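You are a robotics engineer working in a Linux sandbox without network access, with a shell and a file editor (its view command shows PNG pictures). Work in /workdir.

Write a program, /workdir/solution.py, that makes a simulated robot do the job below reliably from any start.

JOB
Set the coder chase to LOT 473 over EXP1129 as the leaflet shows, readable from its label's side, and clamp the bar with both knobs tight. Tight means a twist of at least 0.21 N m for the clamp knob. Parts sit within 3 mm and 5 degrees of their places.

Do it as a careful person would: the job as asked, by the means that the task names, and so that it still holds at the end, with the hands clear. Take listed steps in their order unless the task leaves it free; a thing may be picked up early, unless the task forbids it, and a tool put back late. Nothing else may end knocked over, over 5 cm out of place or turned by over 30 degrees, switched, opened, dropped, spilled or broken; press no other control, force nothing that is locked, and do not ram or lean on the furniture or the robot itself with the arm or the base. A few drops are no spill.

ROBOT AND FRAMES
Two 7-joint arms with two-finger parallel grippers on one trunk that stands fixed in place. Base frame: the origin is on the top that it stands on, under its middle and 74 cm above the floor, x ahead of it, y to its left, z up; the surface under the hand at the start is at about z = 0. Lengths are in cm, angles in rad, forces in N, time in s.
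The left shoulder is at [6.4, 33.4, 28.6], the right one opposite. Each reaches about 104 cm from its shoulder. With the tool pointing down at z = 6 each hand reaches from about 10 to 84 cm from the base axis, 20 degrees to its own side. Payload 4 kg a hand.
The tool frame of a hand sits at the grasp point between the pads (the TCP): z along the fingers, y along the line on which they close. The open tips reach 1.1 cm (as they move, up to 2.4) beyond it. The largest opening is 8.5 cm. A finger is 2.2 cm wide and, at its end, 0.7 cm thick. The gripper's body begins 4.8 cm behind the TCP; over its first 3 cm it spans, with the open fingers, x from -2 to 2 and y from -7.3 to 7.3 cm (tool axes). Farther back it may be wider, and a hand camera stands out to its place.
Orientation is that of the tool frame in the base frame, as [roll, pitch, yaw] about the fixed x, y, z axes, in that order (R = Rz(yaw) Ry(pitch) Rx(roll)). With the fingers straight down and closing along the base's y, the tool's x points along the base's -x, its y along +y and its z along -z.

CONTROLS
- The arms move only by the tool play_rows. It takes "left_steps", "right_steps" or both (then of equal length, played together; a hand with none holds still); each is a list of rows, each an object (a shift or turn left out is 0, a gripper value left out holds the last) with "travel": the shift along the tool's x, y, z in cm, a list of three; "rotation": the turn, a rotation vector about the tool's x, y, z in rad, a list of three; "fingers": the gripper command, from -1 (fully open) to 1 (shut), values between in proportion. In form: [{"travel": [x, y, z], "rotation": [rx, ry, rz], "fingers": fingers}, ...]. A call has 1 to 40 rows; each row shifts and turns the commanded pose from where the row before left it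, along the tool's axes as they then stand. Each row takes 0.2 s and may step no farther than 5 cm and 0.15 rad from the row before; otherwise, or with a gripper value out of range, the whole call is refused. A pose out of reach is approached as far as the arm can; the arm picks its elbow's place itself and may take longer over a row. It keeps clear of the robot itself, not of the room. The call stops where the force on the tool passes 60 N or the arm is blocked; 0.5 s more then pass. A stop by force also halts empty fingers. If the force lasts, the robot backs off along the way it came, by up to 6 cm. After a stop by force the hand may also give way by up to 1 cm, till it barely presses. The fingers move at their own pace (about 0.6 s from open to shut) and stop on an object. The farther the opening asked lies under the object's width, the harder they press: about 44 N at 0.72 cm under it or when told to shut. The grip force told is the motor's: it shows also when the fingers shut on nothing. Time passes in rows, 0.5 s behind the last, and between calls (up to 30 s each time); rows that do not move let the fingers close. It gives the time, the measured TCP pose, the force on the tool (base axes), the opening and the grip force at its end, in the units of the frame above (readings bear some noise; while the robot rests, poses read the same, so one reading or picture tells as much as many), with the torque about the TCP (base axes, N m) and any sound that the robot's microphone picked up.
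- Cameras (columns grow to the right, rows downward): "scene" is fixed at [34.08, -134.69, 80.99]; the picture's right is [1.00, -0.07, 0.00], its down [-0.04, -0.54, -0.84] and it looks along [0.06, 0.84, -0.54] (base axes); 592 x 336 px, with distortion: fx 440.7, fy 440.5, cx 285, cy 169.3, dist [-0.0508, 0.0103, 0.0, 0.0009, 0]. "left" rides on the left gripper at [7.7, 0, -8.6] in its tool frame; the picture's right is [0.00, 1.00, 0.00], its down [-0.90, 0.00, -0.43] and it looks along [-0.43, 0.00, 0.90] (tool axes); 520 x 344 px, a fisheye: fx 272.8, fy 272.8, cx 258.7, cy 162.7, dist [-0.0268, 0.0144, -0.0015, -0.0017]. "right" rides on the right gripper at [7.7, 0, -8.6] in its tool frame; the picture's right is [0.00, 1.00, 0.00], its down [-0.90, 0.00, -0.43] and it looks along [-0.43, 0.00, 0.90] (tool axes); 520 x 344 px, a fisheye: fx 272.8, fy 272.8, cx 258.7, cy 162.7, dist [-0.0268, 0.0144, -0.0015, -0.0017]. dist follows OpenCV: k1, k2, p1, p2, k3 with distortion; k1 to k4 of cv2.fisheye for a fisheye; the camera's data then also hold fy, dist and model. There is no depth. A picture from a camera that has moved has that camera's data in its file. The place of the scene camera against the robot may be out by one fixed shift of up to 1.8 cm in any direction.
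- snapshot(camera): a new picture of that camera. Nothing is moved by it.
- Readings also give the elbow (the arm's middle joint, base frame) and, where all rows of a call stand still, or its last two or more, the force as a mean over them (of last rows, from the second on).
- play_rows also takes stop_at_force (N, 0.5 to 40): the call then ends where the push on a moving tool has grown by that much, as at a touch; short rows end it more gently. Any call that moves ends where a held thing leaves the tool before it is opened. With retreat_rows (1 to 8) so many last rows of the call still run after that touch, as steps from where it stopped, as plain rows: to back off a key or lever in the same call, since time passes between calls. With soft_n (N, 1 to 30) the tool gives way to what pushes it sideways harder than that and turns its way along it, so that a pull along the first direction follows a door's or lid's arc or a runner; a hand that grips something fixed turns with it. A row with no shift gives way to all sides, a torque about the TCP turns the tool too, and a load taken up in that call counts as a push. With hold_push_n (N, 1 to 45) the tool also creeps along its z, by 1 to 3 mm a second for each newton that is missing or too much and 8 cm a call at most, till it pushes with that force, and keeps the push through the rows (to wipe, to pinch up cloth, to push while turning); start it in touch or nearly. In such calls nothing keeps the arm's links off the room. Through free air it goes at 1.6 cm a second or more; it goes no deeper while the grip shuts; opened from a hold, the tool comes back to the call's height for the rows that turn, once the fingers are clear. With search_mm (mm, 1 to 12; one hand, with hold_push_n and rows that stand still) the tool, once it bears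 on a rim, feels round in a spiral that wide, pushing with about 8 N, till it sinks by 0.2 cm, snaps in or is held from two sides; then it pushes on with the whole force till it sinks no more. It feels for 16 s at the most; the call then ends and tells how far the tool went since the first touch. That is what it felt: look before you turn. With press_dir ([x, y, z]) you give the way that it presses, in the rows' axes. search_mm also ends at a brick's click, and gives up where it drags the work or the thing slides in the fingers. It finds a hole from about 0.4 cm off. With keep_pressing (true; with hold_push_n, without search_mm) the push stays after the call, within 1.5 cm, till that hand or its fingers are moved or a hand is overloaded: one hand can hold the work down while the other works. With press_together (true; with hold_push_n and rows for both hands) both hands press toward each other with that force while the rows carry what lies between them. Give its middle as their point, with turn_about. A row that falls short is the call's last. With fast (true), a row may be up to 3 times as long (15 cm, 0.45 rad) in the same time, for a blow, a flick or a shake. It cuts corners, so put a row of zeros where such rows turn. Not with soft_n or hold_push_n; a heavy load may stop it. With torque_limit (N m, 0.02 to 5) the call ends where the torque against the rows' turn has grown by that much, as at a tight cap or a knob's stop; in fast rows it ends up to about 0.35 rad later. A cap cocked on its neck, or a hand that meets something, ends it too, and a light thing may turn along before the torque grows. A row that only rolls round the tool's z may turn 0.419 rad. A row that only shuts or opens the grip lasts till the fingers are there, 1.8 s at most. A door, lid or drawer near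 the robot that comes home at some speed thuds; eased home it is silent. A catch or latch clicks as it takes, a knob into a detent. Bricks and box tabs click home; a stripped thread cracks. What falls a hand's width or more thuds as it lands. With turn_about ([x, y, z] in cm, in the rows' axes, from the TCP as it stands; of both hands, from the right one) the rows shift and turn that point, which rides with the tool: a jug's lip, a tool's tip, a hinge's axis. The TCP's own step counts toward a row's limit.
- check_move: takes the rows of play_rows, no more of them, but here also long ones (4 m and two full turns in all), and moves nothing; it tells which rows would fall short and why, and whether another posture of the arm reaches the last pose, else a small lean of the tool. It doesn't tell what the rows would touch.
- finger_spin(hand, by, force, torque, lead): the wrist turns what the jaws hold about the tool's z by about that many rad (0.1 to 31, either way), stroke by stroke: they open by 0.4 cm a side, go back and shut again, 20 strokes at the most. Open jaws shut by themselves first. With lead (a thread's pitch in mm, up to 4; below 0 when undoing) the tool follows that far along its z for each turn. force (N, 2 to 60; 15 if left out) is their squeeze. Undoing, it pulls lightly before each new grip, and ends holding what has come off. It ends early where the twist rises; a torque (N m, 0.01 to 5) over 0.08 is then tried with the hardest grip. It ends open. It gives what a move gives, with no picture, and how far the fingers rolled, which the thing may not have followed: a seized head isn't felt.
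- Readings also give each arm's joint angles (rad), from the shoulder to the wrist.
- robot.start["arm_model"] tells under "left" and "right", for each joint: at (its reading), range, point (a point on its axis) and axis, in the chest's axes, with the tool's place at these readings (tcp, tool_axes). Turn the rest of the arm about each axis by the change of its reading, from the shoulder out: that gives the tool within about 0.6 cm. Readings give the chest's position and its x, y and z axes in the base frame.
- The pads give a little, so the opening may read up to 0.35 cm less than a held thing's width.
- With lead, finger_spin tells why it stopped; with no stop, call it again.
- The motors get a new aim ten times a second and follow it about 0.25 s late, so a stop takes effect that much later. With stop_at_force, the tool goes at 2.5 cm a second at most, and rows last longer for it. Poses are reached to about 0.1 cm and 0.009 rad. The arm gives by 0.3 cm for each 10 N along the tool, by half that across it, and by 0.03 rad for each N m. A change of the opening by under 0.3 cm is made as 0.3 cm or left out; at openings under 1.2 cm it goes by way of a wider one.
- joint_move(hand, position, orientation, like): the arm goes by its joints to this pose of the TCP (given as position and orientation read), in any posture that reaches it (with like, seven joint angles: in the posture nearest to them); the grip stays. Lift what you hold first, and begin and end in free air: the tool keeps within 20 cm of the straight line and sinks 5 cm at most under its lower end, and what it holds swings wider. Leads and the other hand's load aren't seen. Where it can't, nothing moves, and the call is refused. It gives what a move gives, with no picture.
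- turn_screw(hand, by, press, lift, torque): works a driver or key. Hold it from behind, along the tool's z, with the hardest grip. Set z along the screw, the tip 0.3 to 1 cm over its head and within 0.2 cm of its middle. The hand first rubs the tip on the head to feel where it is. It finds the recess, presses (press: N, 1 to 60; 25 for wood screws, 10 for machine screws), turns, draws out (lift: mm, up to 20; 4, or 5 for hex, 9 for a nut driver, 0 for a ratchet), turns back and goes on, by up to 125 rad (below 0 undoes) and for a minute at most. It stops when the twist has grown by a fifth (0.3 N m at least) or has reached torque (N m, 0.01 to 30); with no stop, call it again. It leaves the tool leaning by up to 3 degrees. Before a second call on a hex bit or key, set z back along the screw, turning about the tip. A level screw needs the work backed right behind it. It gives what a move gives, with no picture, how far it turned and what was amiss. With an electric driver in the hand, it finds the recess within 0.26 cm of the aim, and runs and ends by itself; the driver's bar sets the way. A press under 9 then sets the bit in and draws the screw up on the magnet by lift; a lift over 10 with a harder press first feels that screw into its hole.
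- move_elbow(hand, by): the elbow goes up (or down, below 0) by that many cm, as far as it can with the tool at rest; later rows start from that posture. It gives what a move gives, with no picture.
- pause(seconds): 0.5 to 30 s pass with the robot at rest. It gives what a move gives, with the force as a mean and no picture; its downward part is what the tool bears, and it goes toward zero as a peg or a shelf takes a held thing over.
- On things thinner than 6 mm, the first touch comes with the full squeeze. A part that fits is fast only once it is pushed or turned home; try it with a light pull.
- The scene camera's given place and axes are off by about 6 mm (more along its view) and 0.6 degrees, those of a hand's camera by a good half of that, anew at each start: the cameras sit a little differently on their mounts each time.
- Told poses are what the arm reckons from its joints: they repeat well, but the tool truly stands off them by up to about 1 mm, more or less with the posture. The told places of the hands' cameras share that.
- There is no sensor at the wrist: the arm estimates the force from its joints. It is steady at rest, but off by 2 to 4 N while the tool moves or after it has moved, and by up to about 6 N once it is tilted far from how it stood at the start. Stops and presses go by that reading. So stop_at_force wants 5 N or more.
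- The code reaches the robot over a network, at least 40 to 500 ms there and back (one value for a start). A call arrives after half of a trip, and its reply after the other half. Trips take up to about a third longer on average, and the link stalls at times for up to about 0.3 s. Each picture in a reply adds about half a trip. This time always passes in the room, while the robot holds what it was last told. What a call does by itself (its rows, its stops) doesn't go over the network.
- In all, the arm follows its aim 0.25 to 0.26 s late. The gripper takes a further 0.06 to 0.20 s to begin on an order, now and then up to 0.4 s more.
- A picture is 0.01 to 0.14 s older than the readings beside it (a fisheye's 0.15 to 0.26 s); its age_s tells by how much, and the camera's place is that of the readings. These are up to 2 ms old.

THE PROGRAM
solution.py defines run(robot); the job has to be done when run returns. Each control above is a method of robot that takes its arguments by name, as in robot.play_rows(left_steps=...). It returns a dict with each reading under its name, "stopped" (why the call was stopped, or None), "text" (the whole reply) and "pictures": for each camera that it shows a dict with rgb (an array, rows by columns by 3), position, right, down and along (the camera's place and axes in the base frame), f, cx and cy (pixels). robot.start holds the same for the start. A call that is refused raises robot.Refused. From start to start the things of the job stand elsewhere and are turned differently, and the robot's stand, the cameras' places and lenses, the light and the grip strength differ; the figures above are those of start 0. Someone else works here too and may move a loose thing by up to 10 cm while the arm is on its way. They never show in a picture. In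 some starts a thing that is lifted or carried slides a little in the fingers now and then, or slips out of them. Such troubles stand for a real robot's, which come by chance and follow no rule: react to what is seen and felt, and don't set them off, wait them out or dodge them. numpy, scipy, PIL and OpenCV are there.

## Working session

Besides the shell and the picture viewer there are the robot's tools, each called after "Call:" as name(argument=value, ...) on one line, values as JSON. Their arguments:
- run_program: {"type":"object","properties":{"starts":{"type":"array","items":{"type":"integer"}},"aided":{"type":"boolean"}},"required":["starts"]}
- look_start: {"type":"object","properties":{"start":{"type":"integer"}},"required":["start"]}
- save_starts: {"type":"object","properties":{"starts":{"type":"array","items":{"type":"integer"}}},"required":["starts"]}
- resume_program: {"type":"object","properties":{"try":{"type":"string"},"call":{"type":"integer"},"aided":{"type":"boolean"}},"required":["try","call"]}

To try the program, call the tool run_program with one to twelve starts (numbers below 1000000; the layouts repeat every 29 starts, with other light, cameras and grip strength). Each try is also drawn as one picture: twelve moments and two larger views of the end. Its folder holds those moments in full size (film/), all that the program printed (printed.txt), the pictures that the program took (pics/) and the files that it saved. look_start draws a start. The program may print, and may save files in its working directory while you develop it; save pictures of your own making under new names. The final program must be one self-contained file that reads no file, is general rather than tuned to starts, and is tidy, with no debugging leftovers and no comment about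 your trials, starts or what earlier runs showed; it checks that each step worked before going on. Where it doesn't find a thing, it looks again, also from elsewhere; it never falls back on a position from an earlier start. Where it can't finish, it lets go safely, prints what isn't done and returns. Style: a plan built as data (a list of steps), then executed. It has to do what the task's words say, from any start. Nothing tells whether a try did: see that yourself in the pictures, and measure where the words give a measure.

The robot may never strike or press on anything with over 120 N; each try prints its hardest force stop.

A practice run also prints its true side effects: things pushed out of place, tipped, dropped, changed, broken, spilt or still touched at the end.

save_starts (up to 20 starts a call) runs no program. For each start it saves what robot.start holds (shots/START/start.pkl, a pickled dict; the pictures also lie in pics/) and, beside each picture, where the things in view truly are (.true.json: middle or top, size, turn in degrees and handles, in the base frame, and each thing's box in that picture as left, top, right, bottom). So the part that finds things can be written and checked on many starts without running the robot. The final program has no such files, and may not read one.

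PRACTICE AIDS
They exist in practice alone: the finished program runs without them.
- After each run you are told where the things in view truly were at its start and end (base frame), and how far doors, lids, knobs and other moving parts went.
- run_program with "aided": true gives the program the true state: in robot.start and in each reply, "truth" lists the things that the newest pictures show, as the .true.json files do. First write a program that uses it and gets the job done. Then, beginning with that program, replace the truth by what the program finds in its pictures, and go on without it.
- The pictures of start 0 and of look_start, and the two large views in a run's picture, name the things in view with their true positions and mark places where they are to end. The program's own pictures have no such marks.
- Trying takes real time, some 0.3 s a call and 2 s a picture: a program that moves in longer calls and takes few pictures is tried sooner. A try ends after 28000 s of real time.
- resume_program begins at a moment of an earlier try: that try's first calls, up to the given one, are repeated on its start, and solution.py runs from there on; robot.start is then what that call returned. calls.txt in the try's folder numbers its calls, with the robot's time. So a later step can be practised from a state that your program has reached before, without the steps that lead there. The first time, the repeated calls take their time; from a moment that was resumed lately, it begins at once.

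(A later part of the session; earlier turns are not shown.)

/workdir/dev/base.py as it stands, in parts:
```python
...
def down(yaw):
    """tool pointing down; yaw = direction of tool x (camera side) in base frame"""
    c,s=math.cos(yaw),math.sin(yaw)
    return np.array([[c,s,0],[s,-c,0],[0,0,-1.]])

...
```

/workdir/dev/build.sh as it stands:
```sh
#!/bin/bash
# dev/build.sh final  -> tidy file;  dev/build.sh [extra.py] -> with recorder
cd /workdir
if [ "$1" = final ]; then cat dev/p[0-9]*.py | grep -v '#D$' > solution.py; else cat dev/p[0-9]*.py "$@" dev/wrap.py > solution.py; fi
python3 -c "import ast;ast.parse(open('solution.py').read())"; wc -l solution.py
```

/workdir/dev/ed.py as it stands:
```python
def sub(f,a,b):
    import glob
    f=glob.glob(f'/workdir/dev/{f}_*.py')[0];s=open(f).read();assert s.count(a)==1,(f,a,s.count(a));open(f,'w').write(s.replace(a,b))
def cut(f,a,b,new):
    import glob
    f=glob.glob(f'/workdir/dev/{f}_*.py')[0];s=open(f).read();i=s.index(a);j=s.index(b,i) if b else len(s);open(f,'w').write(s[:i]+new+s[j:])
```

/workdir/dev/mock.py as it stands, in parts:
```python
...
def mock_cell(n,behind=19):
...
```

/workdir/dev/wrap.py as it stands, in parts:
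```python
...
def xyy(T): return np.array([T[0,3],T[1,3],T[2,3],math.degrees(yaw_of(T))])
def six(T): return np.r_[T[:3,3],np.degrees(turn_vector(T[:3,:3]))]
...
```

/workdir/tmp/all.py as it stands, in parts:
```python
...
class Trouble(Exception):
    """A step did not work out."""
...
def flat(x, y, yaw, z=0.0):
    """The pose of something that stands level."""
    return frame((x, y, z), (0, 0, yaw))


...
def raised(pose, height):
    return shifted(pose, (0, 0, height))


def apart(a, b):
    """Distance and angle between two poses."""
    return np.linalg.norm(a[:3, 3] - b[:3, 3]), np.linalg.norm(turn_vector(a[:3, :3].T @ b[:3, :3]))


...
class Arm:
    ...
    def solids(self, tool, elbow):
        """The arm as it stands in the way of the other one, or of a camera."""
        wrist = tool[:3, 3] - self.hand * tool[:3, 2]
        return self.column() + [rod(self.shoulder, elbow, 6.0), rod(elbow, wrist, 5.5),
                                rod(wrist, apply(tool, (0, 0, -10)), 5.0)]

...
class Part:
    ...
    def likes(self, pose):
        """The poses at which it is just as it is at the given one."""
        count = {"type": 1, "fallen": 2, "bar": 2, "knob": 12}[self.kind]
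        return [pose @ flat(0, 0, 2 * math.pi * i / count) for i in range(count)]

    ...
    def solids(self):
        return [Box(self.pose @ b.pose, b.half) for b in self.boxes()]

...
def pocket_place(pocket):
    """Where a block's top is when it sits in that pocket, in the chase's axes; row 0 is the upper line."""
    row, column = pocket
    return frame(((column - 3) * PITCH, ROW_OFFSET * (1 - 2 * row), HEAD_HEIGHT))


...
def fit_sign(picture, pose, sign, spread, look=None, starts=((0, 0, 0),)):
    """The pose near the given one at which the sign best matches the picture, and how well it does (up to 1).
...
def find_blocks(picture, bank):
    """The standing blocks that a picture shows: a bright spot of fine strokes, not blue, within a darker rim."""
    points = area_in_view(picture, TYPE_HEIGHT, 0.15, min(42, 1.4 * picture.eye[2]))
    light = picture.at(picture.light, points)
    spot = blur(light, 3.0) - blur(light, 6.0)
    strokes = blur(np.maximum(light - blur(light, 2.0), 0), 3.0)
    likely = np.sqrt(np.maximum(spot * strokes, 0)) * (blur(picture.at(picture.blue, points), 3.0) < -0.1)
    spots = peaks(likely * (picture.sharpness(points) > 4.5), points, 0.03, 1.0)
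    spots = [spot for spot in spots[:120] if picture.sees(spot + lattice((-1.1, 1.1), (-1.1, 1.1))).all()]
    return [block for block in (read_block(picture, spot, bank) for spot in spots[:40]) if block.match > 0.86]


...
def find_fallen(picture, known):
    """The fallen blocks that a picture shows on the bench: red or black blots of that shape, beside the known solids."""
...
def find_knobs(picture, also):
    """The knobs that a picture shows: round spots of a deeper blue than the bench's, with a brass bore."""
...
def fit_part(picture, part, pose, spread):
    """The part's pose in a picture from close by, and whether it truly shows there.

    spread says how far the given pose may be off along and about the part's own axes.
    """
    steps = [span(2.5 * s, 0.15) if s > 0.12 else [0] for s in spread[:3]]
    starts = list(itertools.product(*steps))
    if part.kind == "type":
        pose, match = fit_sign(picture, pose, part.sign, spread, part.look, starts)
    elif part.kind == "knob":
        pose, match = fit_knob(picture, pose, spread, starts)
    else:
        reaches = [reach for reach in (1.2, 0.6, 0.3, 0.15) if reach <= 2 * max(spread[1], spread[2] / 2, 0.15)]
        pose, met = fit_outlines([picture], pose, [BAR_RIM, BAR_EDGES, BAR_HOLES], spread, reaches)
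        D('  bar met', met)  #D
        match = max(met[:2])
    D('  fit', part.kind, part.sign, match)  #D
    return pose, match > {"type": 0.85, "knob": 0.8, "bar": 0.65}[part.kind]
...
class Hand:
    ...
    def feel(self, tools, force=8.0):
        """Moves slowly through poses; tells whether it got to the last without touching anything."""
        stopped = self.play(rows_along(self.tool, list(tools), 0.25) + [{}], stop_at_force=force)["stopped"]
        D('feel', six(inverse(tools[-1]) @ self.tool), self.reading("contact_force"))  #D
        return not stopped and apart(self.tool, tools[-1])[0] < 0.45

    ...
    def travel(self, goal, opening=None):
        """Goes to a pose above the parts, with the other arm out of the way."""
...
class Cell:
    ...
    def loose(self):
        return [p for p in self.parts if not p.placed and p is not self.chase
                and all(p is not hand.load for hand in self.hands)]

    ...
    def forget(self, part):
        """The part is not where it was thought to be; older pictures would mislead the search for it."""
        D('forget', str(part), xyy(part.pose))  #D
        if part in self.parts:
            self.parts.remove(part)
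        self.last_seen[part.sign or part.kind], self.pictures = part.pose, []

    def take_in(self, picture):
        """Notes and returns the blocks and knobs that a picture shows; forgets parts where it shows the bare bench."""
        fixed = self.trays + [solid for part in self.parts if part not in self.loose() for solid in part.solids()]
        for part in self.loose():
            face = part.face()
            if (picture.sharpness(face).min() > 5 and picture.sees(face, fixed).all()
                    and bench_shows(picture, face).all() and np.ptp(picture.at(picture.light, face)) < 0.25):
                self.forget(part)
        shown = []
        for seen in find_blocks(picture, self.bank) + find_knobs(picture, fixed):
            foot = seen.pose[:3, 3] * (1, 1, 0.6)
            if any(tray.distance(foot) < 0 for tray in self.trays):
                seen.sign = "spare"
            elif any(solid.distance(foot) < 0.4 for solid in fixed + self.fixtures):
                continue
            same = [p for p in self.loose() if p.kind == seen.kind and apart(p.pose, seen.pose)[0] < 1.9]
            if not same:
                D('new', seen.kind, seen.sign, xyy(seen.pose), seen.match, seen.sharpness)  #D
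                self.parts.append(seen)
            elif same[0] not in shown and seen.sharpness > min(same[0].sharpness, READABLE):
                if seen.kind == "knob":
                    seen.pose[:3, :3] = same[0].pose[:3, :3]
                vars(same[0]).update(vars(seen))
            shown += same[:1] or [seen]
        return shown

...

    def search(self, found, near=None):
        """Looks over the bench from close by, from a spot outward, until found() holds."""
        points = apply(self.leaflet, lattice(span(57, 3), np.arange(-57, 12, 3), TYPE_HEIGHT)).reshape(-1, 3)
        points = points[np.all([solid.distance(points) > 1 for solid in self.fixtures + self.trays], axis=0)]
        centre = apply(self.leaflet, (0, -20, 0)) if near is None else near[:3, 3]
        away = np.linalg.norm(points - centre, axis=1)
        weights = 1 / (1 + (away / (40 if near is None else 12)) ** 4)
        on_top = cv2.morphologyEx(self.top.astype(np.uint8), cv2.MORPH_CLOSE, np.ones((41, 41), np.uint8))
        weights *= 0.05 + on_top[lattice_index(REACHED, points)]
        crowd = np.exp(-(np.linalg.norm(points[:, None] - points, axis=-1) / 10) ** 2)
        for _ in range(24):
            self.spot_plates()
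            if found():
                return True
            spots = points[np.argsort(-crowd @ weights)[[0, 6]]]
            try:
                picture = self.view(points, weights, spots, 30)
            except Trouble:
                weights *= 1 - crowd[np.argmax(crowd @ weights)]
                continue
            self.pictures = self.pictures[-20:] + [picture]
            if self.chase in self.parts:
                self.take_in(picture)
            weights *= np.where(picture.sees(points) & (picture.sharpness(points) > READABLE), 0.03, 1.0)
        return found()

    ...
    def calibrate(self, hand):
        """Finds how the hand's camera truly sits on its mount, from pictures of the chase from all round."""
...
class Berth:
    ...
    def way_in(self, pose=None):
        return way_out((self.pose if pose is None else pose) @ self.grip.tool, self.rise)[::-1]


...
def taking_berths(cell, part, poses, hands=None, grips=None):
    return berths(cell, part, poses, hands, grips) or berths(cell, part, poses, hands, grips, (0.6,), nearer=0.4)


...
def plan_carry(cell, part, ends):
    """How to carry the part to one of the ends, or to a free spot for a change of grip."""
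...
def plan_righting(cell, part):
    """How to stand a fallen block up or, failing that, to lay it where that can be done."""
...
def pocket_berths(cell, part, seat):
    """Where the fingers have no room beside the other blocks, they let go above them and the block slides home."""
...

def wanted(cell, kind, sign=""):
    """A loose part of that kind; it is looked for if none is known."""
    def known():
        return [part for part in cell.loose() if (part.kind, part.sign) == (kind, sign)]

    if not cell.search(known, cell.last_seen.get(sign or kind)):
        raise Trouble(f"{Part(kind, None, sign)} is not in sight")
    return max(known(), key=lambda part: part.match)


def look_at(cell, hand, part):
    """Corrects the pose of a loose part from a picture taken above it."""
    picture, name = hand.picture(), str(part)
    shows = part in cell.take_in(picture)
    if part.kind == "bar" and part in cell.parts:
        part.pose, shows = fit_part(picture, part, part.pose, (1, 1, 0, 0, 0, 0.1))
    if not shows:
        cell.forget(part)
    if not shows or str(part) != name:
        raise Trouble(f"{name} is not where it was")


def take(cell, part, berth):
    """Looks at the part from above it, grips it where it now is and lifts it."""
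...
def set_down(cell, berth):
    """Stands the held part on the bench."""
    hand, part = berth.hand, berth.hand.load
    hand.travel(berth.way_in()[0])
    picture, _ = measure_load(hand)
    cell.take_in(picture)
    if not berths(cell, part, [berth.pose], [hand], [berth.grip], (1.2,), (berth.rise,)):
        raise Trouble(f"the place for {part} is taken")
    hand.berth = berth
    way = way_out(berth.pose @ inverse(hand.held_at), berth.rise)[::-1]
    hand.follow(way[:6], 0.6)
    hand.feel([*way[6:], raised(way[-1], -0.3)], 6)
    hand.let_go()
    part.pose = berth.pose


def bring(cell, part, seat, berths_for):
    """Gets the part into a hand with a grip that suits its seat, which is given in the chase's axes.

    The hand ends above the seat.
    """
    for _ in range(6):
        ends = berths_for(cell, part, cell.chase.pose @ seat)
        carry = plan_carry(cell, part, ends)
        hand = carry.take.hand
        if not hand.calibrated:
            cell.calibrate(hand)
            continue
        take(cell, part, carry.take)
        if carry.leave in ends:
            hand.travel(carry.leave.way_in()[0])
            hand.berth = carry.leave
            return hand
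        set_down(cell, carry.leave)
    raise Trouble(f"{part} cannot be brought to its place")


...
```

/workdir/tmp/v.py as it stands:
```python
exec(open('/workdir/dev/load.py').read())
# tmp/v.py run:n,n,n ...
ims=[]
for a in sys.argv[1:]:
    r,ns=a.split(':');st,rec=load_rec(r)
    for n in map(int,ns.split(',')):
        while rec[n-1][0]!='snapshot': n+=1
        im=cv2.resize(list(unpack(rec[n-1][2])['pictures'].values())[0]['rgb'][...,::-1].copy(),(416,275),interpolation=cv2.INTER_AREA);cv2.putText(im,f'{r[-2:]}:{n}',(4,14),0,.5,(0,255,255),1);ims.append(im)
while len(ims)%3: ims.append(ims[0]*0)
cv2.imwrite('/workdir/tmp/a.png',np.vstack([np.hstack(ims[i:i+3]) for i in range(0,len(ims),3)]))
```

```bash
cd /workdir; cat > tmp/e.py <<'EOF'
exec(open('/workdir/dev/ed.py').read())
sub('p5','if block.match > 0.86]','if block.match > 0.89]')
sub('p5','''    if part.kind == "type":
        pose, match = fit_sign(picture, pose, part.sign''','''    if part.kind == "fallen":
        return pose, True
    if part.kind == "type":
        pose, match = fit_sign(picture, pose, part.sign''')
sub('p7','''    def take_in(self, picture):
        """Notes and returns the blocks and knobs that a picture shows; forgets parts where it shows the bare bench."""
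''','''    def take_in(self, picture, fallen_too=False):
        """Notes and returns the blocks and knobs that a picture shows; forgets parts where it shows the bare bench."""
''')
sub('p7','''        shown = []
        for seen in find_blocks(picture, self.bank) + find_knobs(picture, fixed):
''','''        shown, found = [], find_blocks(picture, self.bank) + find_knobs(picture, fixed)
        if fallen_too:
            standing = [solid for part in self.loose() + found if part.kind != "fallen" for solid in part.solids()]
            found += find_fallen(picture, fixed + standing)
        for seen in found:
''')
sub('p7','''                if seen.kind == "knob":
                    seen.pose[:3, :3] = same[0].pose[:3, :3]
''','''                seen.pose = min(seen.likes(seen.pose), key=lambda pose: apart(pose, same[0].pose)[1])
''')
sub('p7','def search(self, found, near=None):','def search(self, found, near=None, fallen_too=False):')
sub('p7','''                self.take_in(picture)
            weights''','''                self.take_in(picture, fallen_too)
            weights''')
cut('p9','def wanted(','def look_at(','')
sub('p9','shows = part in cell.take_in(picture)','shows = part in cell.take_in(picture, part.kind == "fallen")')
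sub('p9','hand.feel([*way[6:], raised(way[-1], -0.3)], 6)','hand.feel([*way[6:], raised(way[-1], -0.4)], 6)')
sub('p9','def bring(','''def stand_up(cell, part):
    """Carries a fallen block one step toward standing; it has to be found anew where it is set down."""
    try:
        carry = plan_righting(cell, part)
        if not carry.take.hand.calibrated:
            cell.calibrate(carry.take.hand)
        take(cell, part, carry.take)
        set_down(cell, carry.leave)
    finally:
        cell.forget(part)


def wanted(cell, kind, sign=""):
    """A loose part of that kind.  If none is known it is looked for, and fallen blocks are stood up to be read."""
    def known(*which):
        return [part for part in cell.loose() if (part.kind, part.sign) == which]

    for _ in range(5):
        cell.search(lambda: known(kind, sign) or known("fallen", ""), cell.last_seen.get(sign or kind), kind == "type")
        if not known("fallen", ""):
            break
        stand_up(cell, known("fallen", "")[0])
        cell.last_seen[sign] = cell.last_seen["fallen"]
    if not known(kind, sign):
        raise Trouble(f"{Part(kind, None, sign)} is not in sight")
    return max(known(kind, sign), key=lambda part: part.match)


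def bring(''')
EOF
python3 tmp/e.py; sed -n 1,60p runs/020_start47/log.txt | grep -v "snap\|posture\|move_elbow" | cut -c1-160 | tail -30; grep -n "TROUBLE\|new type L" runs/020_start47/log.txt; cat tmp/mc.py
```

```text
===== 0 find the parts 0.0 call 0
leaflet 0.454
chase [27.0, 33.0, 2.7, 52.0] 115.693
bar [39.0, 21.0, 1.0, 48.0] 99.87
# 23 joint_move {'hand': 'left'}  56.3
new type spare [44.122, 46.782, 3.8, -135.891] 0.898 5.326
new type spare [50.876, 44.913, 3.8, -133.947] 0.957 4.933
new type E [22.921, 5.488, 3.8, 122.761] 0.966 6.112
new type P [32.9, 22.451, 3.8, -39.416] 0.98 9.063
new type spare [18.371, 12.228, 3.8, -134.153] 0.945 6.51
new type 3 [44.847, 20.064, 3.8, -60.336] 0.959 7.763
new type 9 [12.967, 22.215, 3.8, 43.054] 0.928 6.286
new type 1 [35.037, 27.366, 3.8, -144.869] 0.958 8.926
new type 7 [21.607, -0.039, 3.8, -109.726] 0.956 5.083
new knob  [51.381, 33.058, 1.9, 0.0] 0.963 6.126
new knob  [25.942, 10.576, 1.9, 0.0] 0.994 6.98
new type L [-3.525, 22.687, 3.8, 162.31] 0.975 8.335
new type T [2.216, 15.0, 3.8, 101.035] 0.979 8.63
new type 4 [56.907, 55.148, 3.8, 143.733] 0.949 5.068
new type O [38.227, 64.35, 3.8, -80.27] 0.979 6.382
new type 1 [20.159, 50.744, 3.8, -25.197] 0.976 7.903
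new type X [52.84, 23.274, 3.8, -146.748] 0.979 6.605
new type 2 [65.687, 39.705, 3.8, -27.982] 0.979 8.741
===== 1 set L in line 1 84.1 call 38
mount right [0.115, -0.167, -0.256, -0.116, -0.157, 0.281] [27.035, 33.048, 2.679, -0.102, -0.112, 50.39] 0.903
take right the type L [-0.184, -0.103, 0.0, 0.0, 0.0, -0.474] [-3.319, 22.729, 3.8, 161.836] 0.979 4.8 [0.25, 0.0, 1.199, 180.0, 0.0, 0.0]
feel [-0.015, 0.04, 0.019, -0.091, -0.115, -0.082] [-0.2, 0.4, 0.5]
32:new type L [-3.525, 22.687, 3.8, 162.31] 0.975 8.335
64:TROUBLE the type L was not gripped
68:new type L [-2.097, 31.806, 3.8, 161.613] 0.975 10.844
70:TROUBLE the type L is not where it was
71:TROUBLE no hand has room to take the type L
72:TROUBLE no hand has room to take the type L
73:TROUBLE no hand has room to take the type L
74:TROUBLE no hand has room to take the type L
75:TROUBLE no hand has room to take the type L
76:TROUBLE no hand has room to take the type L
exec(open('/workdir/dev/mock.py').read())
rng=np.random.default_rng(int(sys.argv[1]));N=int(sys.argv[2]);bad=collections.Counter();tot=collections.Counter()
for it in range(N):
    n=rng.integers(29);m,c=mock_cell(n);c.chase.pose[2,3]=2.7
    for h in c.hands: h.calibrated=True
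    part=rng.choice([p for p in c.parts if p.kind=='type']);old=part.pose
    sol=[s for p in c.parts if p is not part for s in p.solids()]+c.trays+c.fixtures+[h.arm.column()[0] for h in c.hands]
    for k,rest in enumerate((UPRIGHT['type'],UPRIGHT['type'],LYING[rng.integers(2)],ON_ITS_HEAD)):
        if k==3 and it%3: continue
        for _ in range(100):
            a=rng.uniform(0,7);d=rng.uniform(6,10);pose=flat(old[0,3]+d*math.cos(a),old[1,3]+d*math.sin(a),yaw_of(old) if k<2 else rng.uniform(0,7))@rest
            part.kind='type' if k<2 else 'fallen';B=part.balls(pose)
            if min((s.distance(B[:,:3])-B[:,3]).min() for s in sol)>(1.0 if k<2 else 0.2) and c.top[lattice_index(REACHED,pose[None,:3,3])][0]: break
        part.pose=pose;name=('stand','stand','lie','head')[k];tot[name]+=1;t=time.time()
        try:
            if k<2:
                if not taking_berths(c,part,[pose]): raise Trouble('take')
            else:
                C=plan_righting(c,part);up=C.leave.pose[2,2]>.9;tot[name+('^' if up else '>')]+=1
        except Trouble as e:
            bad[name]+=1;ds=[s.distance(pose[:3,3]*(1,1,0)+2*UP) for s in sol];j=int(np.argmin(ds));print(n,name,xyy(pose).round(),'near',round(ds[j],1),type(sol[j]).__name__,getattr(sol[j],'half',None),round(time.time()-t),flush=True)
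print(bad,tot)
```

```bash
cd /workdir; cat > tmp/t.py <<'EOF'
exec(open('/workdir/dev/mock.py').read())
m,c=mock_cell(18);c.chase.pose[2,3]=2.7
for h in c.hands: h.calibrated=True
part=[p for p in c.parts if p.sign=='L'][0];print(xyy(part.pose))
for x,y,yaw in((-2.1,31.8,161.6),(-2.1,33.8,161.6),(-1,29,161.6),(-1,29,120),(-2,33,90),(-2,33,45),(-2,33,0),(-3,36,160),(0,39,160)):
    part.pose=flat(x,y,math.radians(yaw),3.8)
    B=taking_berths(c,part,[part.pose]);print(x,y,yaw,[(b.hand.name,round(b.cost,1),six(b.grip.tool)[3:].round()) for b in B][:3])
    try:
        C=plan_carry(c,part,pocket_berths(c,part,c.chase.pose@pocket_place((0,0))));h=C.take.hand;m.r[h.name+'_gripper_width']=C.take.opening;h.travel(C.take.way_in()[0]);print('ok')
    except Trouble as e: print(e)
EOF
python3 tmp/t.py; dev/build.sh
```

```text
[ -3.5  22.6 162. ]
-2.1 31.8 161.6 [('left', np.float64(4.0), array([166.,  -0., -69.]))]
ok
-2.1 33.8 161.6 [('left', np.float64(3.4), array([173.,  -0., -49.])), ('left', np.float64(3.5), array([166.,  -0., -69.]))]
ok
-1 29 161.6 []
no hand has room to take the type L
-1 29 120 [('left', 3.1, array([101., 101., -42.])), ('left', np.float64(3.4), array([109., 109., -31.]))]
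ok
-2 33 90 []
no hand has room to take the type L
-2 33 45 [('left', 3.1, array([101., 101., -42.])), ('left', 3.1, array([  0., 135.,   0.]))]
ok
-2 33 0 []
no hand has room to take the type L
-3 36 160 [('left', np.float64(3.0), array([173.,  -0., -49.])), ('left', 3.1, array([166.,  -0., -69.])), ('left', np.float64(4.2), array([101., 101., -42.]))]
ok
0 39 160 [('left', 3.1, array([166.,  -0., -69.])), ('left', np.float64(3.2), array([-101.,  101.,   42.])), ('left', np.float64(3.4), array([173.,  -0., -49.]))]
ok
2097 solution.py
```

Call:
run_program(starts=[45,47,59,60])

```text
start 45: the program ran to its end; ended at 527 s after 259 calls; force stops 0; side effects: none; picture: runs/022_start45/film.png
truly, at the start (base frame, cm): coder chase middle [30.0, 27.9, 3.4], turned -135.0 degrees; letter l type block middle [22.6, 37.7, 1.9], turned 136.0 degrees; letter o type block middle [24.7, 50.3, 1.9], turned 61.0 degrees; letter t type block middle [1.2, 12.6, 1.9], turned -162.0 degrees; four type block middle [59.9, 33.1, 1.9], turned -61.0 degrees; seven type block middle [11.3, -8.2, 1.9], turned 119.0 degrees; three type block middle [55.9, 59.4, 1.9], turned -8.0 degrees; letter e type block middle [33.1, 7.5, 1.9], turned 165.0 degrees; letter x type block middle [30.2, 43.8, 1.9], turned -69.0 degrees; letter p type block middle [31.7, -2.7, 1.9], turned -80.0 degrees; one type block middle [43.5, 62.1, 1.9], turned 128.0 degrees; one type block middle [33.2, 18.1, 1.9], turned -103.0 degrees; two type block middle [46.2, 30.8, 1.9], turned 43.0 degrees; nine type block middle [5.6, 24.6, 1.9], turned -148.0 degrees; clamp bar middle [47.5, 23.7, 0.5], turned -141.0 degrees; clamp knob middle [63.4, 39.8, 1.0], turned 136.0 degrees
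truly, at the end (base frame, cm): coder chase middle [30.0, 27.9, 3.4], turned -135.0 degrees; letter l type block middle [36.6, 30.9, 2.3], turned -135.0 degrees; letter o type block middle [35.0, 29.3, 2.3], turned -135.0 degrees; letter t type block middle [-4.0, 21.8, 1.0], turned -44.0 degrees; four type block middle [59.9, 33.1, 1.9], turned -61.0 degrees; seven type block middle [11.3, -8.2, 1.9], turned 119.0 degrees; three type block middle [55.9, 59.4, 1.9], turned -8.0 degrees; letter e type block middle [33.1, 7.5, 1.9], turned 165.0 degrees; letter x type block middle [30.2, 43.8, 1.9], turned -69.0 degrees; letter p type block middle [31.7, -2.7, 1.9], turned -80.0 degrees; one type block middle [43.5, 62.1, 1.9], turned 128.0 degrees; one type block middle [33.2, 18.1, 1.9], turned -103.0 degrees; two type block middle [46.2, 30.8, 1.9], turned 43.0 degrees; nine type block middle [5.6, 24.6, 1.9], turned -147.0 degrees; clamp bar middle [47.5, 23.7, 0.5], turned -141.0 degrees; clamp knob middle [63.4, 39.8, 1.0], turned 136.0 degrees
set T in line 1: the type T was not gripped
set T in line 1: the type T is not where it was
set T in line 1: no hand has room to take the fallen block
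set T in line 1: the fallen block has to be taken in another way
set T in line 1: the fallen block is not where it was
set T in line 1: the fallen block is not where it was
set T in line 1: the fallen block is not where it was
set T in line 1: the fallen block is not where it was
Not done: set T in line 1; set 4 in line 1; set 7 in line 1; set 3 in line 1; set E in line 2; set X in line 2; set P in line 2; set 1 in line 2; set 1 in line 2; set 2 in line 2; set 9 in line 2; lay the bar over the studs; put a knob on the left stud; put a knob on the right stud; tighten the left knob; tighten the right knob; clear the hands

start 47: the program ran to its end; ended at 488 s after 224 calls; force stops 0; side effects: none; picture: runs/022_start47/film.png
truly, at the start (base frame, cm): coder chase middle [26.9, 33.0, 3.4], turned 51.0 degrees; letter l type block middle [-3.5, 22.6, 1.9], turned 162.0 degrees; letter o type block middle [38.6, 64.6, 1.9], turned -80.0 degrees; letter t type block middle [2.3, 14.9, 1.9], turned 101.0 degrees; four type block middle [57.3, 55.3, 1.9], turned 144.0 degrees; seven type block middle [21.4, -0.5, 1.9], turned -110.0 degrees; three type block middle [44.9, 19.8, 1.9], turned -61.0 degrees; letter e type block middle [22.8, 5.1, 1.9], turned 123.0 degrees; letter x type block middle [53.1, 23.6, 1.9], turned -146.0 degrees; letter p type block middle [32.9, 22.2, 1.9], turned -39.0 degrees; one type block middle [20.5, 51.0, 1.9], turned -25.0 degrees; one type block middle [35.1, 27.1, 1.9], turned -145.0 degrees; two type block middle [65.9, 40.0, 1.9], turned -28.0 degrees; nine type block middle [12.9, 22.0, 1.9], turned 41.0 degrees; clamp bar middle [38.8, 20.9, 0.5], turned -132.0 degrees; clamp knob middle [51.5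, 32.8, 1.0], turned -50.0 degrees
truly, at the end (base frame, cm): coder chase middle [26.9, 33.0, 3.4], turned 51.0 degrees; letter l type block middle [20.6, 29.4, 2.3], turned 51.0 degrees; letter o type block middle [22.0, 31.1, 2.3], turned 51.0 degrees; letter t type block middle [23.4, 32.9, 2.3], turned 51.0 degrees; four type block middle [26.4, 36.4, 2.3], turned 51.0 degrees; seven type block middle [26.4, -4.2, 1.0], turned 176.0 degrees; three type block middle [44.9, 19.8, 1.9], turned -61.0 degrees; letter e type block middle [22.8, 5.1, 1.9], turned 123.0 degrees; letter x type block middle [53.1, 23.6, 1.9], turned -146.0 degrees; letter p type block middle [32.9, 22.2, 1.9], turned -39.0 degrees; one type block middle [20.5, 51.0, 1.9], turned -25.0 degrees; one type block middle [35.1, 27.1, 1.9], turned -145.0 degrees; two type block middle [65.9, 40.0, 1.9], turned -28.0 degrees; nine type block middle [12.9, 22.0, 1.9], turned 41.0 degrees; clamp bar middle [38.8, 20.9, 0.5], turned -132.0 degrees; clamp knob middle [51.5, 32.8, 1.0], turned -50.0 degrees
set 7 in line 1: the type 7 was not gripped
set 7 in line 1: the type 7 is not where it was
set 7 in line 1: the fallen block is not where it was
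set 7 in line 1: the fallen block is not where it was
set 7 in line 1: the fallen block is not where it was
set 7 in line 1: the fallen block has to be taken in another way
set 7 in line 1: the fallen block has to be taken in another way
set 7 in line 1: the fallen block is not where it was
Not done: set 7 in line 1; set 3 in line 1; set E in line 2; set X in line 2; set P in line 2; set 1 in line 2; set 1 in line 2; set 2 in line 2; set 9 in line 2; lay the bar over the studs; put a knob on the left stud; put a knob on the right stud; tighten the left knob; tighten the right knob; clear the hands

start 59: the program ran to its end; ended at 1423 s after 875 calls; force stops 0; side effects: none; picture: runs/022_start59/film.png
truly, at the start (base frame, cm): coder chase middle [21.5, 1.0, 3.4], turned -90.0 degrees; letter l type block middle [36.4, -12.1, 1.9], turned -36.0 degrees; letter o type block middle [7.7, 6.2, 1.9], turned -155.0 degrees; letter t type block middle [19.5, -37.6, 1.9], turned -172.0 degrees; four type block middle [31.8, 23.7, 1.9], turned 1.0 degrees; seven type block middle [9.5, -15.7, 1.9], turned -140.0 degrees; three type block middle [40.4, 26.8, 1.9], turned -175.0 degrees; letter e type block middle [10.5, -25.1, 1.9], turned 154.0 degrees; letter x type block middle [0.5, 17.4, 1.9], turned -37.0 degrees; letter p type block middle [35.0, -32.9, 1.9], turned 152.0 degrees; one type block middle [32.7, 37.0, 1.9], turned -81.0 degrees; one type block middle [29.2, -35.5, 1.9], turned 51.0 degrees; two type block middle [8.3, 22.2, 1.9], turned -65.0 degrees; nine type block middle [1.3, -24.5, 1.9], turned 96.0 degrees; clamp bar middle [34.6, 6.9, 0.5], turned -83.0 degrees; clamp knob middle [11.5, -6.6, 1.0], turned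 -76.0 degrees
truly, at the end (base frame, cm): coder chase middle [21.5, 1.0, 3.4], turned -90.0 degrees; letter l type block middle [24.1, 7.8, 2.3], turned -91.0 degrees; letter o type block middle [24.1, 5.5, 2.3], turned -91.0 degrees; letter t type block middle [24.1, 3.3, 2.3], turned -90.0 degrees; four type block middle [24.1, -1.2, 2.3], turned -90.0 degrees; seven type block middle [24.1, -3.5, 2.3], turned -90.0 degrees; three type block middle [24.1, -5.7, 2.3], turned -90.0 degrees; letter e type block middle [19.0, 7.8, 2.3], turned -90.0 degrees; letter x type block middle [18.9, 5.5, 2.3], turned -90.0 degrees; letter p type block middle [18.9, 3.3, 2.3], turned -91.0 degrees; one type block middle [18.9, -1.2, 2.3], turned -91.0 degrees; one type block middle [18.9, 1.0, 2.3], turned -91.0 degrees; two type block middle [18.9, -3.4, 2.3], turned -91.0 degrees; nine type block middle [18.9, -5.7, 2.3], turned -91.0 degrees; clamp bar middle [21.5, 1.0, 4.7], turned -90.0 degrees; clamp knob middle [21.6, 11.2, 6.1], turned -81.0 degrees
set T in line 1: the type T was not gripped
set T in line 1: the type T is not where it was
The chase is set and clamped.

start 60: the program ran to its end; ended at 280 s after 121 calls; force stops 0; side effects: none; picture: runs/022_start60/film.png
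truly, at the start (base frame, cm): coder chase middle [38.7, -26.4, 3.4], turned -54.0 degrees; letter l type block middle [66.8, -39.7, 1.9], turned 143.0 degrees; letter o type block middle [57.2, -21.6, 1.9], turned -26.0 degrees; letter t type block middle [40.9, -48.6, 1.9], turned -77.0 degrees; four type block middle [24.8, -33.5, 1.9], turned 18.0 degrees; seven type block middle [35.2, -39.3, 1.9], turned 176.0 degrees; three type block middle [5.7, -19.2, 1.9], turned 28.0 degrees; letter e type block middle [63.3, -36.4, 1.9], turned -44.0 degrees; letter x type block middle [20.4, -38.6, 1.9], turned -51.0 degrees; letter p type block middle [64.6, -28.1, 1.9], turned -110.0 degrees; one type block middle [48.3, -11.7, 1.9], turned -50.0 degrees; one type block middle [49.8, -55.5, 1.9], turned 151.0 degrees; two type block middle [26.2, 0.1, 1.9], turned -161.0 degrees; nine type block middle [37.6, -58.9, 1.9], turned -66.0 degrees; clamp bar middle [46.9, -19.0, 0.5], turned -46.0 degrees; clamp knob middle [38.2, -4.9, 1.0], turned -69.0 degrees
truly, at the end (base frame, cm): coder chase middle [38.7, -26.4, 3.4], turned -54.0 degrees; letter l type block middle [36.8, -19.3, 2.3], turned -54.0 degrees; letter o type block middle [52.2, -18.9, 1.0], turned 1.0 degrees; letter t type block middle [40.9, -48.6, 1.9], turned -77.0 degrees; four type block middle [24.8, -33.5, 1.9], turned 18.0 degrees; seven type block middle [35.2, -39.3, 1.9], turned 176.0 degrees; three type block middle [5.7, -19.2, 1.9], turned 28.0 degrees; letter e type block middle [63.3, -36.4, 1.9], turned -44.0 degrees; letter x type block middle [20.4, -38.6, 1.9], turned -51.0 degrees; letter p type block middle [64.6, -28.1, 1.9], turned -110.0 degrees; one type block middle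 [48.3, -11.7, 1.9], turned -50.0 degrees; one type block middle [49.8, -55.5, 1.9], turned 151.0 degrees; two type block middle [26.2, 0.1, 1.9], turned -161.0 degrees; nine type block middle [37.6, -58.9, 1.9], turned -66.0 degrees; clamp bar middle [46.9, -19.0, 0.5], turned -46.0 degrees; clamp knob middle [38.2, -4.9, 1.0], turned -69.0 degrees
set O in line 1: the type O was not gripped
set O in line 1: the type O is not where it was
set O in line 1: the fallen block has to be taken in another way
set O in line 1: the fallen block has to be taken in another way
set O in line 1: the fallen block has to be taken in another way
set O in line 1: the fallen block has to be taken in another way
set O in line 1: the fallen block has to be taken in another way
set O in line 1: the fallen block has to be taken in another way
Not done: set O in line 1; set T in line 1; set 4 in line 1; set 7 in line 1; set 3 in line 1; set E in line 2; set X in line 2; set P in line 2; set 1 in line 2; set 1 in line 2; set 2 in line 2; set 9 in line 2; lay the bar over the studs; put a knob on the left stud; put a knob on the right stud; tighten the left knob; tighten the right knob; clear the hands
```

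```bash
cd /workdir; for r in 60 47 45; do echo "--- $r"; awk '/was not gripped/{f=1} f' runs/022_start$r/log.txt | grep -v "joint_move" | sed -E 's/, /,/g' | cut -c1-170 | head -56; done
```

```text
--- 60
TROUBLE the type O was not gripped
# 76 snap right
forget the type O [57.188,-21.545,3.8,-24.938]
forget the type O [57.188,-21.545,3.8,-24.938]
TROUBLE the type O is not where it was
# 79 snap right
  silhouette [51.76,-18.261] [0.804,0.803,0.758,0.706,0.682,0.833,0.707,0.704]
new fallen  [53.804,-18.522,1.0,5.542] 0.833 6.557
# 81 snap right
  silhouette [51.712,-18.63] [0.744,0.746,0.676,0.679,0.72,0.826,0.833,0.827]
take right the fallen block [1.0,-0.062,-1.548,4.841,89.905,4.841] [52.269,-18.734,0.0,179.378] 0.833 4.8 [-2.499,0.0,-0.748,127.33,0.0,127.229]
forget the fallen block [52.269,-18.734,0.0,179.378]
TROUBLE the fallen block has to be taken in another way
# 86 snap right
  silhouette [51.925,-18.556] [0.753,0.749,0.683,0.686,0.705,0.825,0.753,0.752]
new fallen  [53.608,-18.705,1.0,2.901] 0.825 7.352
# 88 snap right
  silhouette [51.683,-18.529] [0.739,0.731,0.678,0.687,0.716,0.826,0.836,0.838]
take right the fallen block [1.0,0.032,-1.343,1.355,89.993,1.355] [52.265,-18.741,0.0,-178.824] 0.838 4.8 [-2.499,0.0,-0.748,127.33,0.0,127.229]
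forget the fallen block [52.265,-18.741,0.0,-178.824]
TROUBLE the fallen block has to be taken in another way
# 93 snap right
  silhouette [51.928,-18.561] [0.748,0.745,0.681,0.685,0.703,0.824,0.753,0.755]
new fallen  [53.61,-18.697,1.0,3.053] 0.824 7.335
# 95 snap right
  silhouette [51.73,-18.545] [0.742,0.74,0.675,0.684,0.712,0.82,0.835,0.83]
take right the fallen block [1.0,0.011,-1.352,1.543,89.99,1.543] [52.259,-18.758,0.0,-178.911] 0.835 4.8 [-2.499,0.0,-0.748,127.33,0.0,127.229]
forget the fallen block [52.259,-18.758,0.0,-178.911]
TROUBLE the fallen block has to be taken in another way
# 100 snap right
  silhouette [51.866,-18.497] [0.746,0.745,0.68,0.682,0.708,0.825,0.754,0.759]
new fallen  [53.643,-18.715,1.0,1.615] 0.825 7.34
# 102 snap right
  silhouette [51.716,-18.508] [0.735,0.74,0.683,0.685,0.713,0.814,0.833,0.83]
take right the fallen block [1.0,-0.023,-1.404,-1.335,89.993,-1.335] [52.24,-18.777,0.0,-176.686] 0.833 4.8 [-2.499,0.0,-0.748,127.33,0.0,127.229]
forget the fallen block [52.24,-18.777,0.0,-176.686]
TROUBLE the fallen block has to be taken in another way
# 107 snap right
  silhouette [51.856,-18.515] [0.749,0.746,0.682,0.685,0.712,0.822,0.758,0.764]
new fallen  [53.638,-18.703,1.0,2.996] 0.822 7.338
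# 109 snap right
  silhouette [51.745,-18.566] [0.74,0.742,0.676,0.681,0.706,0.824,0.832,0.835]
take right the fallen block [1.0,0.008,-1.365,3.072,89.962,3.072] [52.275,-18.767,0.0,179.085] 0.835 4.8 [-2.499,0.0,-0.748,127.33,0.0,127.229]
forget the fallen block [52.275,-18.767,0.0,179.085]
TROUBLE the fallen block has to be taken in another way
# 114 snap right
  silhouette [51.982,-18.547] [0.747,0.745,0.68,0.684,0.712,0.822,0.757,0.756]
new fallen  [53.604,-18.687,1.0,2.919] 0.822 7.345
# 116 snap right
  silhouette [51.652,-18.537] [0.735,0.742,0.678,0.683,0.709,0.825,0.835,0.835]
take right the fallen block [1.0,0.02,-1.366,3.104,89.961,3.104] [52.238,-18.737,0.0,178.966] 0.835 4.8 [-2.499,0.0,-0.748,127.33,0.0,127.229]
forget the fallen block [52.238,-18.737,0.0,178.966]
TROUBLE the fallen block has to be taken in another way
real 250 cpu 64
--- 47
TROUBLE the type 7 was not gripped
# 169 snap left
forget the type 7 [21.485,-0.43,3.8,-110.245]
forget the type 7 [21.485,-0.43,3.8,-110.245]
TROUBLE the type 7 is not where it was
# 173 snap left
  silhouette [26.872,-4.094] [0.686,0.684,0.831,0.731,0.861,0.696,0.632,0.628]
new fallen  [24.611,-4.082,1.0,175.821] 0.861 7.783
# 175 snap left
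  silhouette [28.037,-4.021] [0.709,0.657,0.689,0.666,0.79,0.708,0.754,0.75]
forget the fallen block [24.611,-4.082,1.0,175.821]
forget the fallen block [24.611,-4.082,1.0,175.821]
TROUBLE the fallen block is not where it was
# 181 snap left
  silhouette [27.19,-4.09] [0.774,0.776,0.776,0.69,0.85,0.693,0.796,0.794]
new fallen  [24.613,-4.083,1.0,175.32] 0.85 6.997
# 183 snap left
  silhouette [28.068,-4.046] [0.573,0.566,0.56,0.546,0.584,0.617,0.59,0.586]
forget the fallen block [24.613,-4.083,1.0,175.32]
forget the fallen block [24.613,-4.083,1.0,175.32]
TROUBLE the fallen block is not where it was
# 189 snap left
  silhouette [27.245,-4.126] [0.779,0.773,0.793,0.706,0.859,0.696,0.79,0.797]
new fallen  [24.664,-4.066,1.0,175.498] 0.859 6.988
# 191 snap left
  silhouette [28.166,-3.99] [0.717,0.668,0.698,0.673,0.796,0.716,0.762,0.761]
forget the fallen block [24.664,-4.066,1.0,175.498]
forget the fallen block [24.664,-4.066,1.0,175.498]
TROUBLE the fallen block is not where it was
# 197 snap left
  silhouette [27.236,-4.118] [0.766,0.769,0.783,0.702,0.873,0.701,0.784,0.782]
new fallen  [24.633,-4.161,1.0,176.917] 0.873 6.994
# 200 snap left
  silhouette [26.968,-4.077] [0.72,0.719,0.765,0.724,0.887,0.692,0.692,0.692]
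take left the fallen block [0.0,0.098,0.011,-2.225,-0.0,-0.0] [24.627,-4.062,1.0,-34.187] 0.887 4.8 [1.958,0.0,0.803,162.08,-0.0,-78.294]
forget the fallen block [24.627,-4.062,1.0,-34.187]
TROUBLE the fallen block has to be taken in another way
# 206 snap left
  silhouette [26.852,-4.115] [0.682,0.685,0.83,0.72,0.865,0.689,0.637,0.632]
new fallen  [24.659,-4.089,1.0,176.087] 0.865 7.783
# 208 snap left
  silhouette [26.859,-4.029] [0.704,0.702,0.767,0.687,0.891,0.679,0.673,0.672]
take left the fallen block [-0.0,0.008,0.049,-0.321,-0.0,-0.0] [24.611,-4.078,1.0,-33.112] 0.891 4.8 [1.958,0.0,0.803,162.08,-0.0,-78.294]
forget the fallen block [24.611,-4.078,1.0,-33.112]
TROUBLE the fallen block has to be taken in another way
# 214 snap left
  silhouette [26.871,-4.064] [0.694,0.692,0.829,0.718,0.852,0.693,0.648,0.641]
new fallen  [24.621,-3.996,1.0,175.751] 0.852 7.774
# 216 snap left
  silhouette [28.076,-4.022] [0.695,0.694,0.676,0.652,0.778,0.697,0.74,0.741]
forget the fallen block [24.621,-3.996,1.0,175.751]
forget the fallen block [24.621,-3.996,1.0,175.751]
TROUBLE the fallen block is not where it was
real 394 cpu 80
--- 45
TROUBLE the type T was not gripped
# 147 snap right
forget the type T [1.179,12.845,3.8,-162.605]
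forget the type T [1.179,12.845,3.8,-162.605]
TROUBLE the type T is not where it was
# 151 snap right
  silhouette [2.776,22.696] [0.888,0.886,0.67,0.664,0.637,0.636,0.907,0.906]
new fallen  [2.59,22.365,0.0,-32.86] 0.907 8.12
forget the fallen block [2.59,22.365,0.0,-32.86]
TROUBLE no hand has room to take the fallen block
# 155 snap right
  silhouette [2.768,22.673] [0.888,0.889,0.668,0.666,0.633,0.618,0.91,0.91]
new fallen  [2.593,22.34,0.0,146.369] 0.91 8.13
# 159 snap right
  silhouette [1.97,23.081] [0.747,0.749,0.8,0.807,0.765,0.829,0.868,0.859]
take right the fallen block [0.303,-0.161,-0.0,0.0,-0.0,68.859] [2.252,22.374,0.0,77.51] 0.868 2.5 [-1.658,-0.0,-4.37,68.566,0.0,166.429]
forget the fallen block [2.252,22.374,0.0,77.51]
TROUBLE the fallen block has to be taken in another way
# 166 snap right
  silhouette [2.897,22.544] [0.891,0.89,0.662,0.663,0.628,0.633,0.913,0.915]
new fallen  [2.593,22.274,0.0,146.325] 0.915 8.328
# 170 snap right
  silhouette [2.012,23.119] [0.752,0.751,0.806,0.796,0.761,0.826,0.869,0.892]
take right the fallen block [0.132,0.054,0.0,0.0,0.0,2.594] [2.513,22.392,0.0,143.731] 0.892 2.5 [-1.658,-0.0,-4.37,68.566,0.0,166.429]
feel [0.056,0.035,0.001,0.074,-0.081,0.04] [-0.1,-1.1,-0.4]
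gripped 1.99 38.4
# 175 snap right
held [-0.127,-0.107,0.028,0.091,-0.166,0.009]
# 183 snap right
load [-0.0,0.0,0.0,0.0,0.0,-0.0]
# 186 play_rows {'stop_at_force': 6} stopped in row 10 (right hand): the force on the tool changed by as much as was asked 394.2
feel [0.275,-0.02,-0.357,-0.16,0.041,-0.205] [-0.2,-0.2,0.4]
forget the fallen block [-5.344,23.344,1.0,135.0]
# 193 snap right
  silhouette [-3.725,22.132] [0.707,0.709,0.682,0.713,0.881,0.699,0.635,0.634]
new fallen  [-5.406,23.231,1.0,136.671] 0.881 8.045
# 201 snap left
forget the fallen block [-5.406,23.231,1.0,136.671]
forget the fallen block [-5.406,23.231,1.0,136.671]
TROUBLE the fallen block is not where it was
# 211 snap right
  silhouette [-3.373,22.139] [0.771,0.772,0.707,0.749,0.861,0.694,0.74,0.739]
new fallen  [-5.207,23.183,1.0,136.258] 0.861 7.624
# 219 snap left
forget the fallen block [-5.207,23.183,1.0,136.258]
forget the fallen block [-5.207,23.183,1.0,136.258]
TROUBLE the fallen block is not where it was
# 229 snap right
  silhouette [-3.408,22.177] [0.774,0.774,0.711,0.748,0.861,0.692,0.743,0.744]
new fallen  [-5.23,23.297,1.0,133.879] 0.861 7.618
# 236 snap left
forget the fallen block [-5.23,23.297,1.0,133.879]
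forget the fallen block [-5.23,23.297,1.0,133.879]
TROUBLE the fallen block is not where it was
# 246 snap right
  silhouette [-3.423,22.167] [0.775,0.777,0.703,0.749,0.867,0.691,0.739,0.741]
```

```bash
cd /workdir; python3 tmp/v.py 022_start45:140,151,159,175,193,201 022_start47:162,173,175 022_start60:68,79,81
```

```text
(no output)
```

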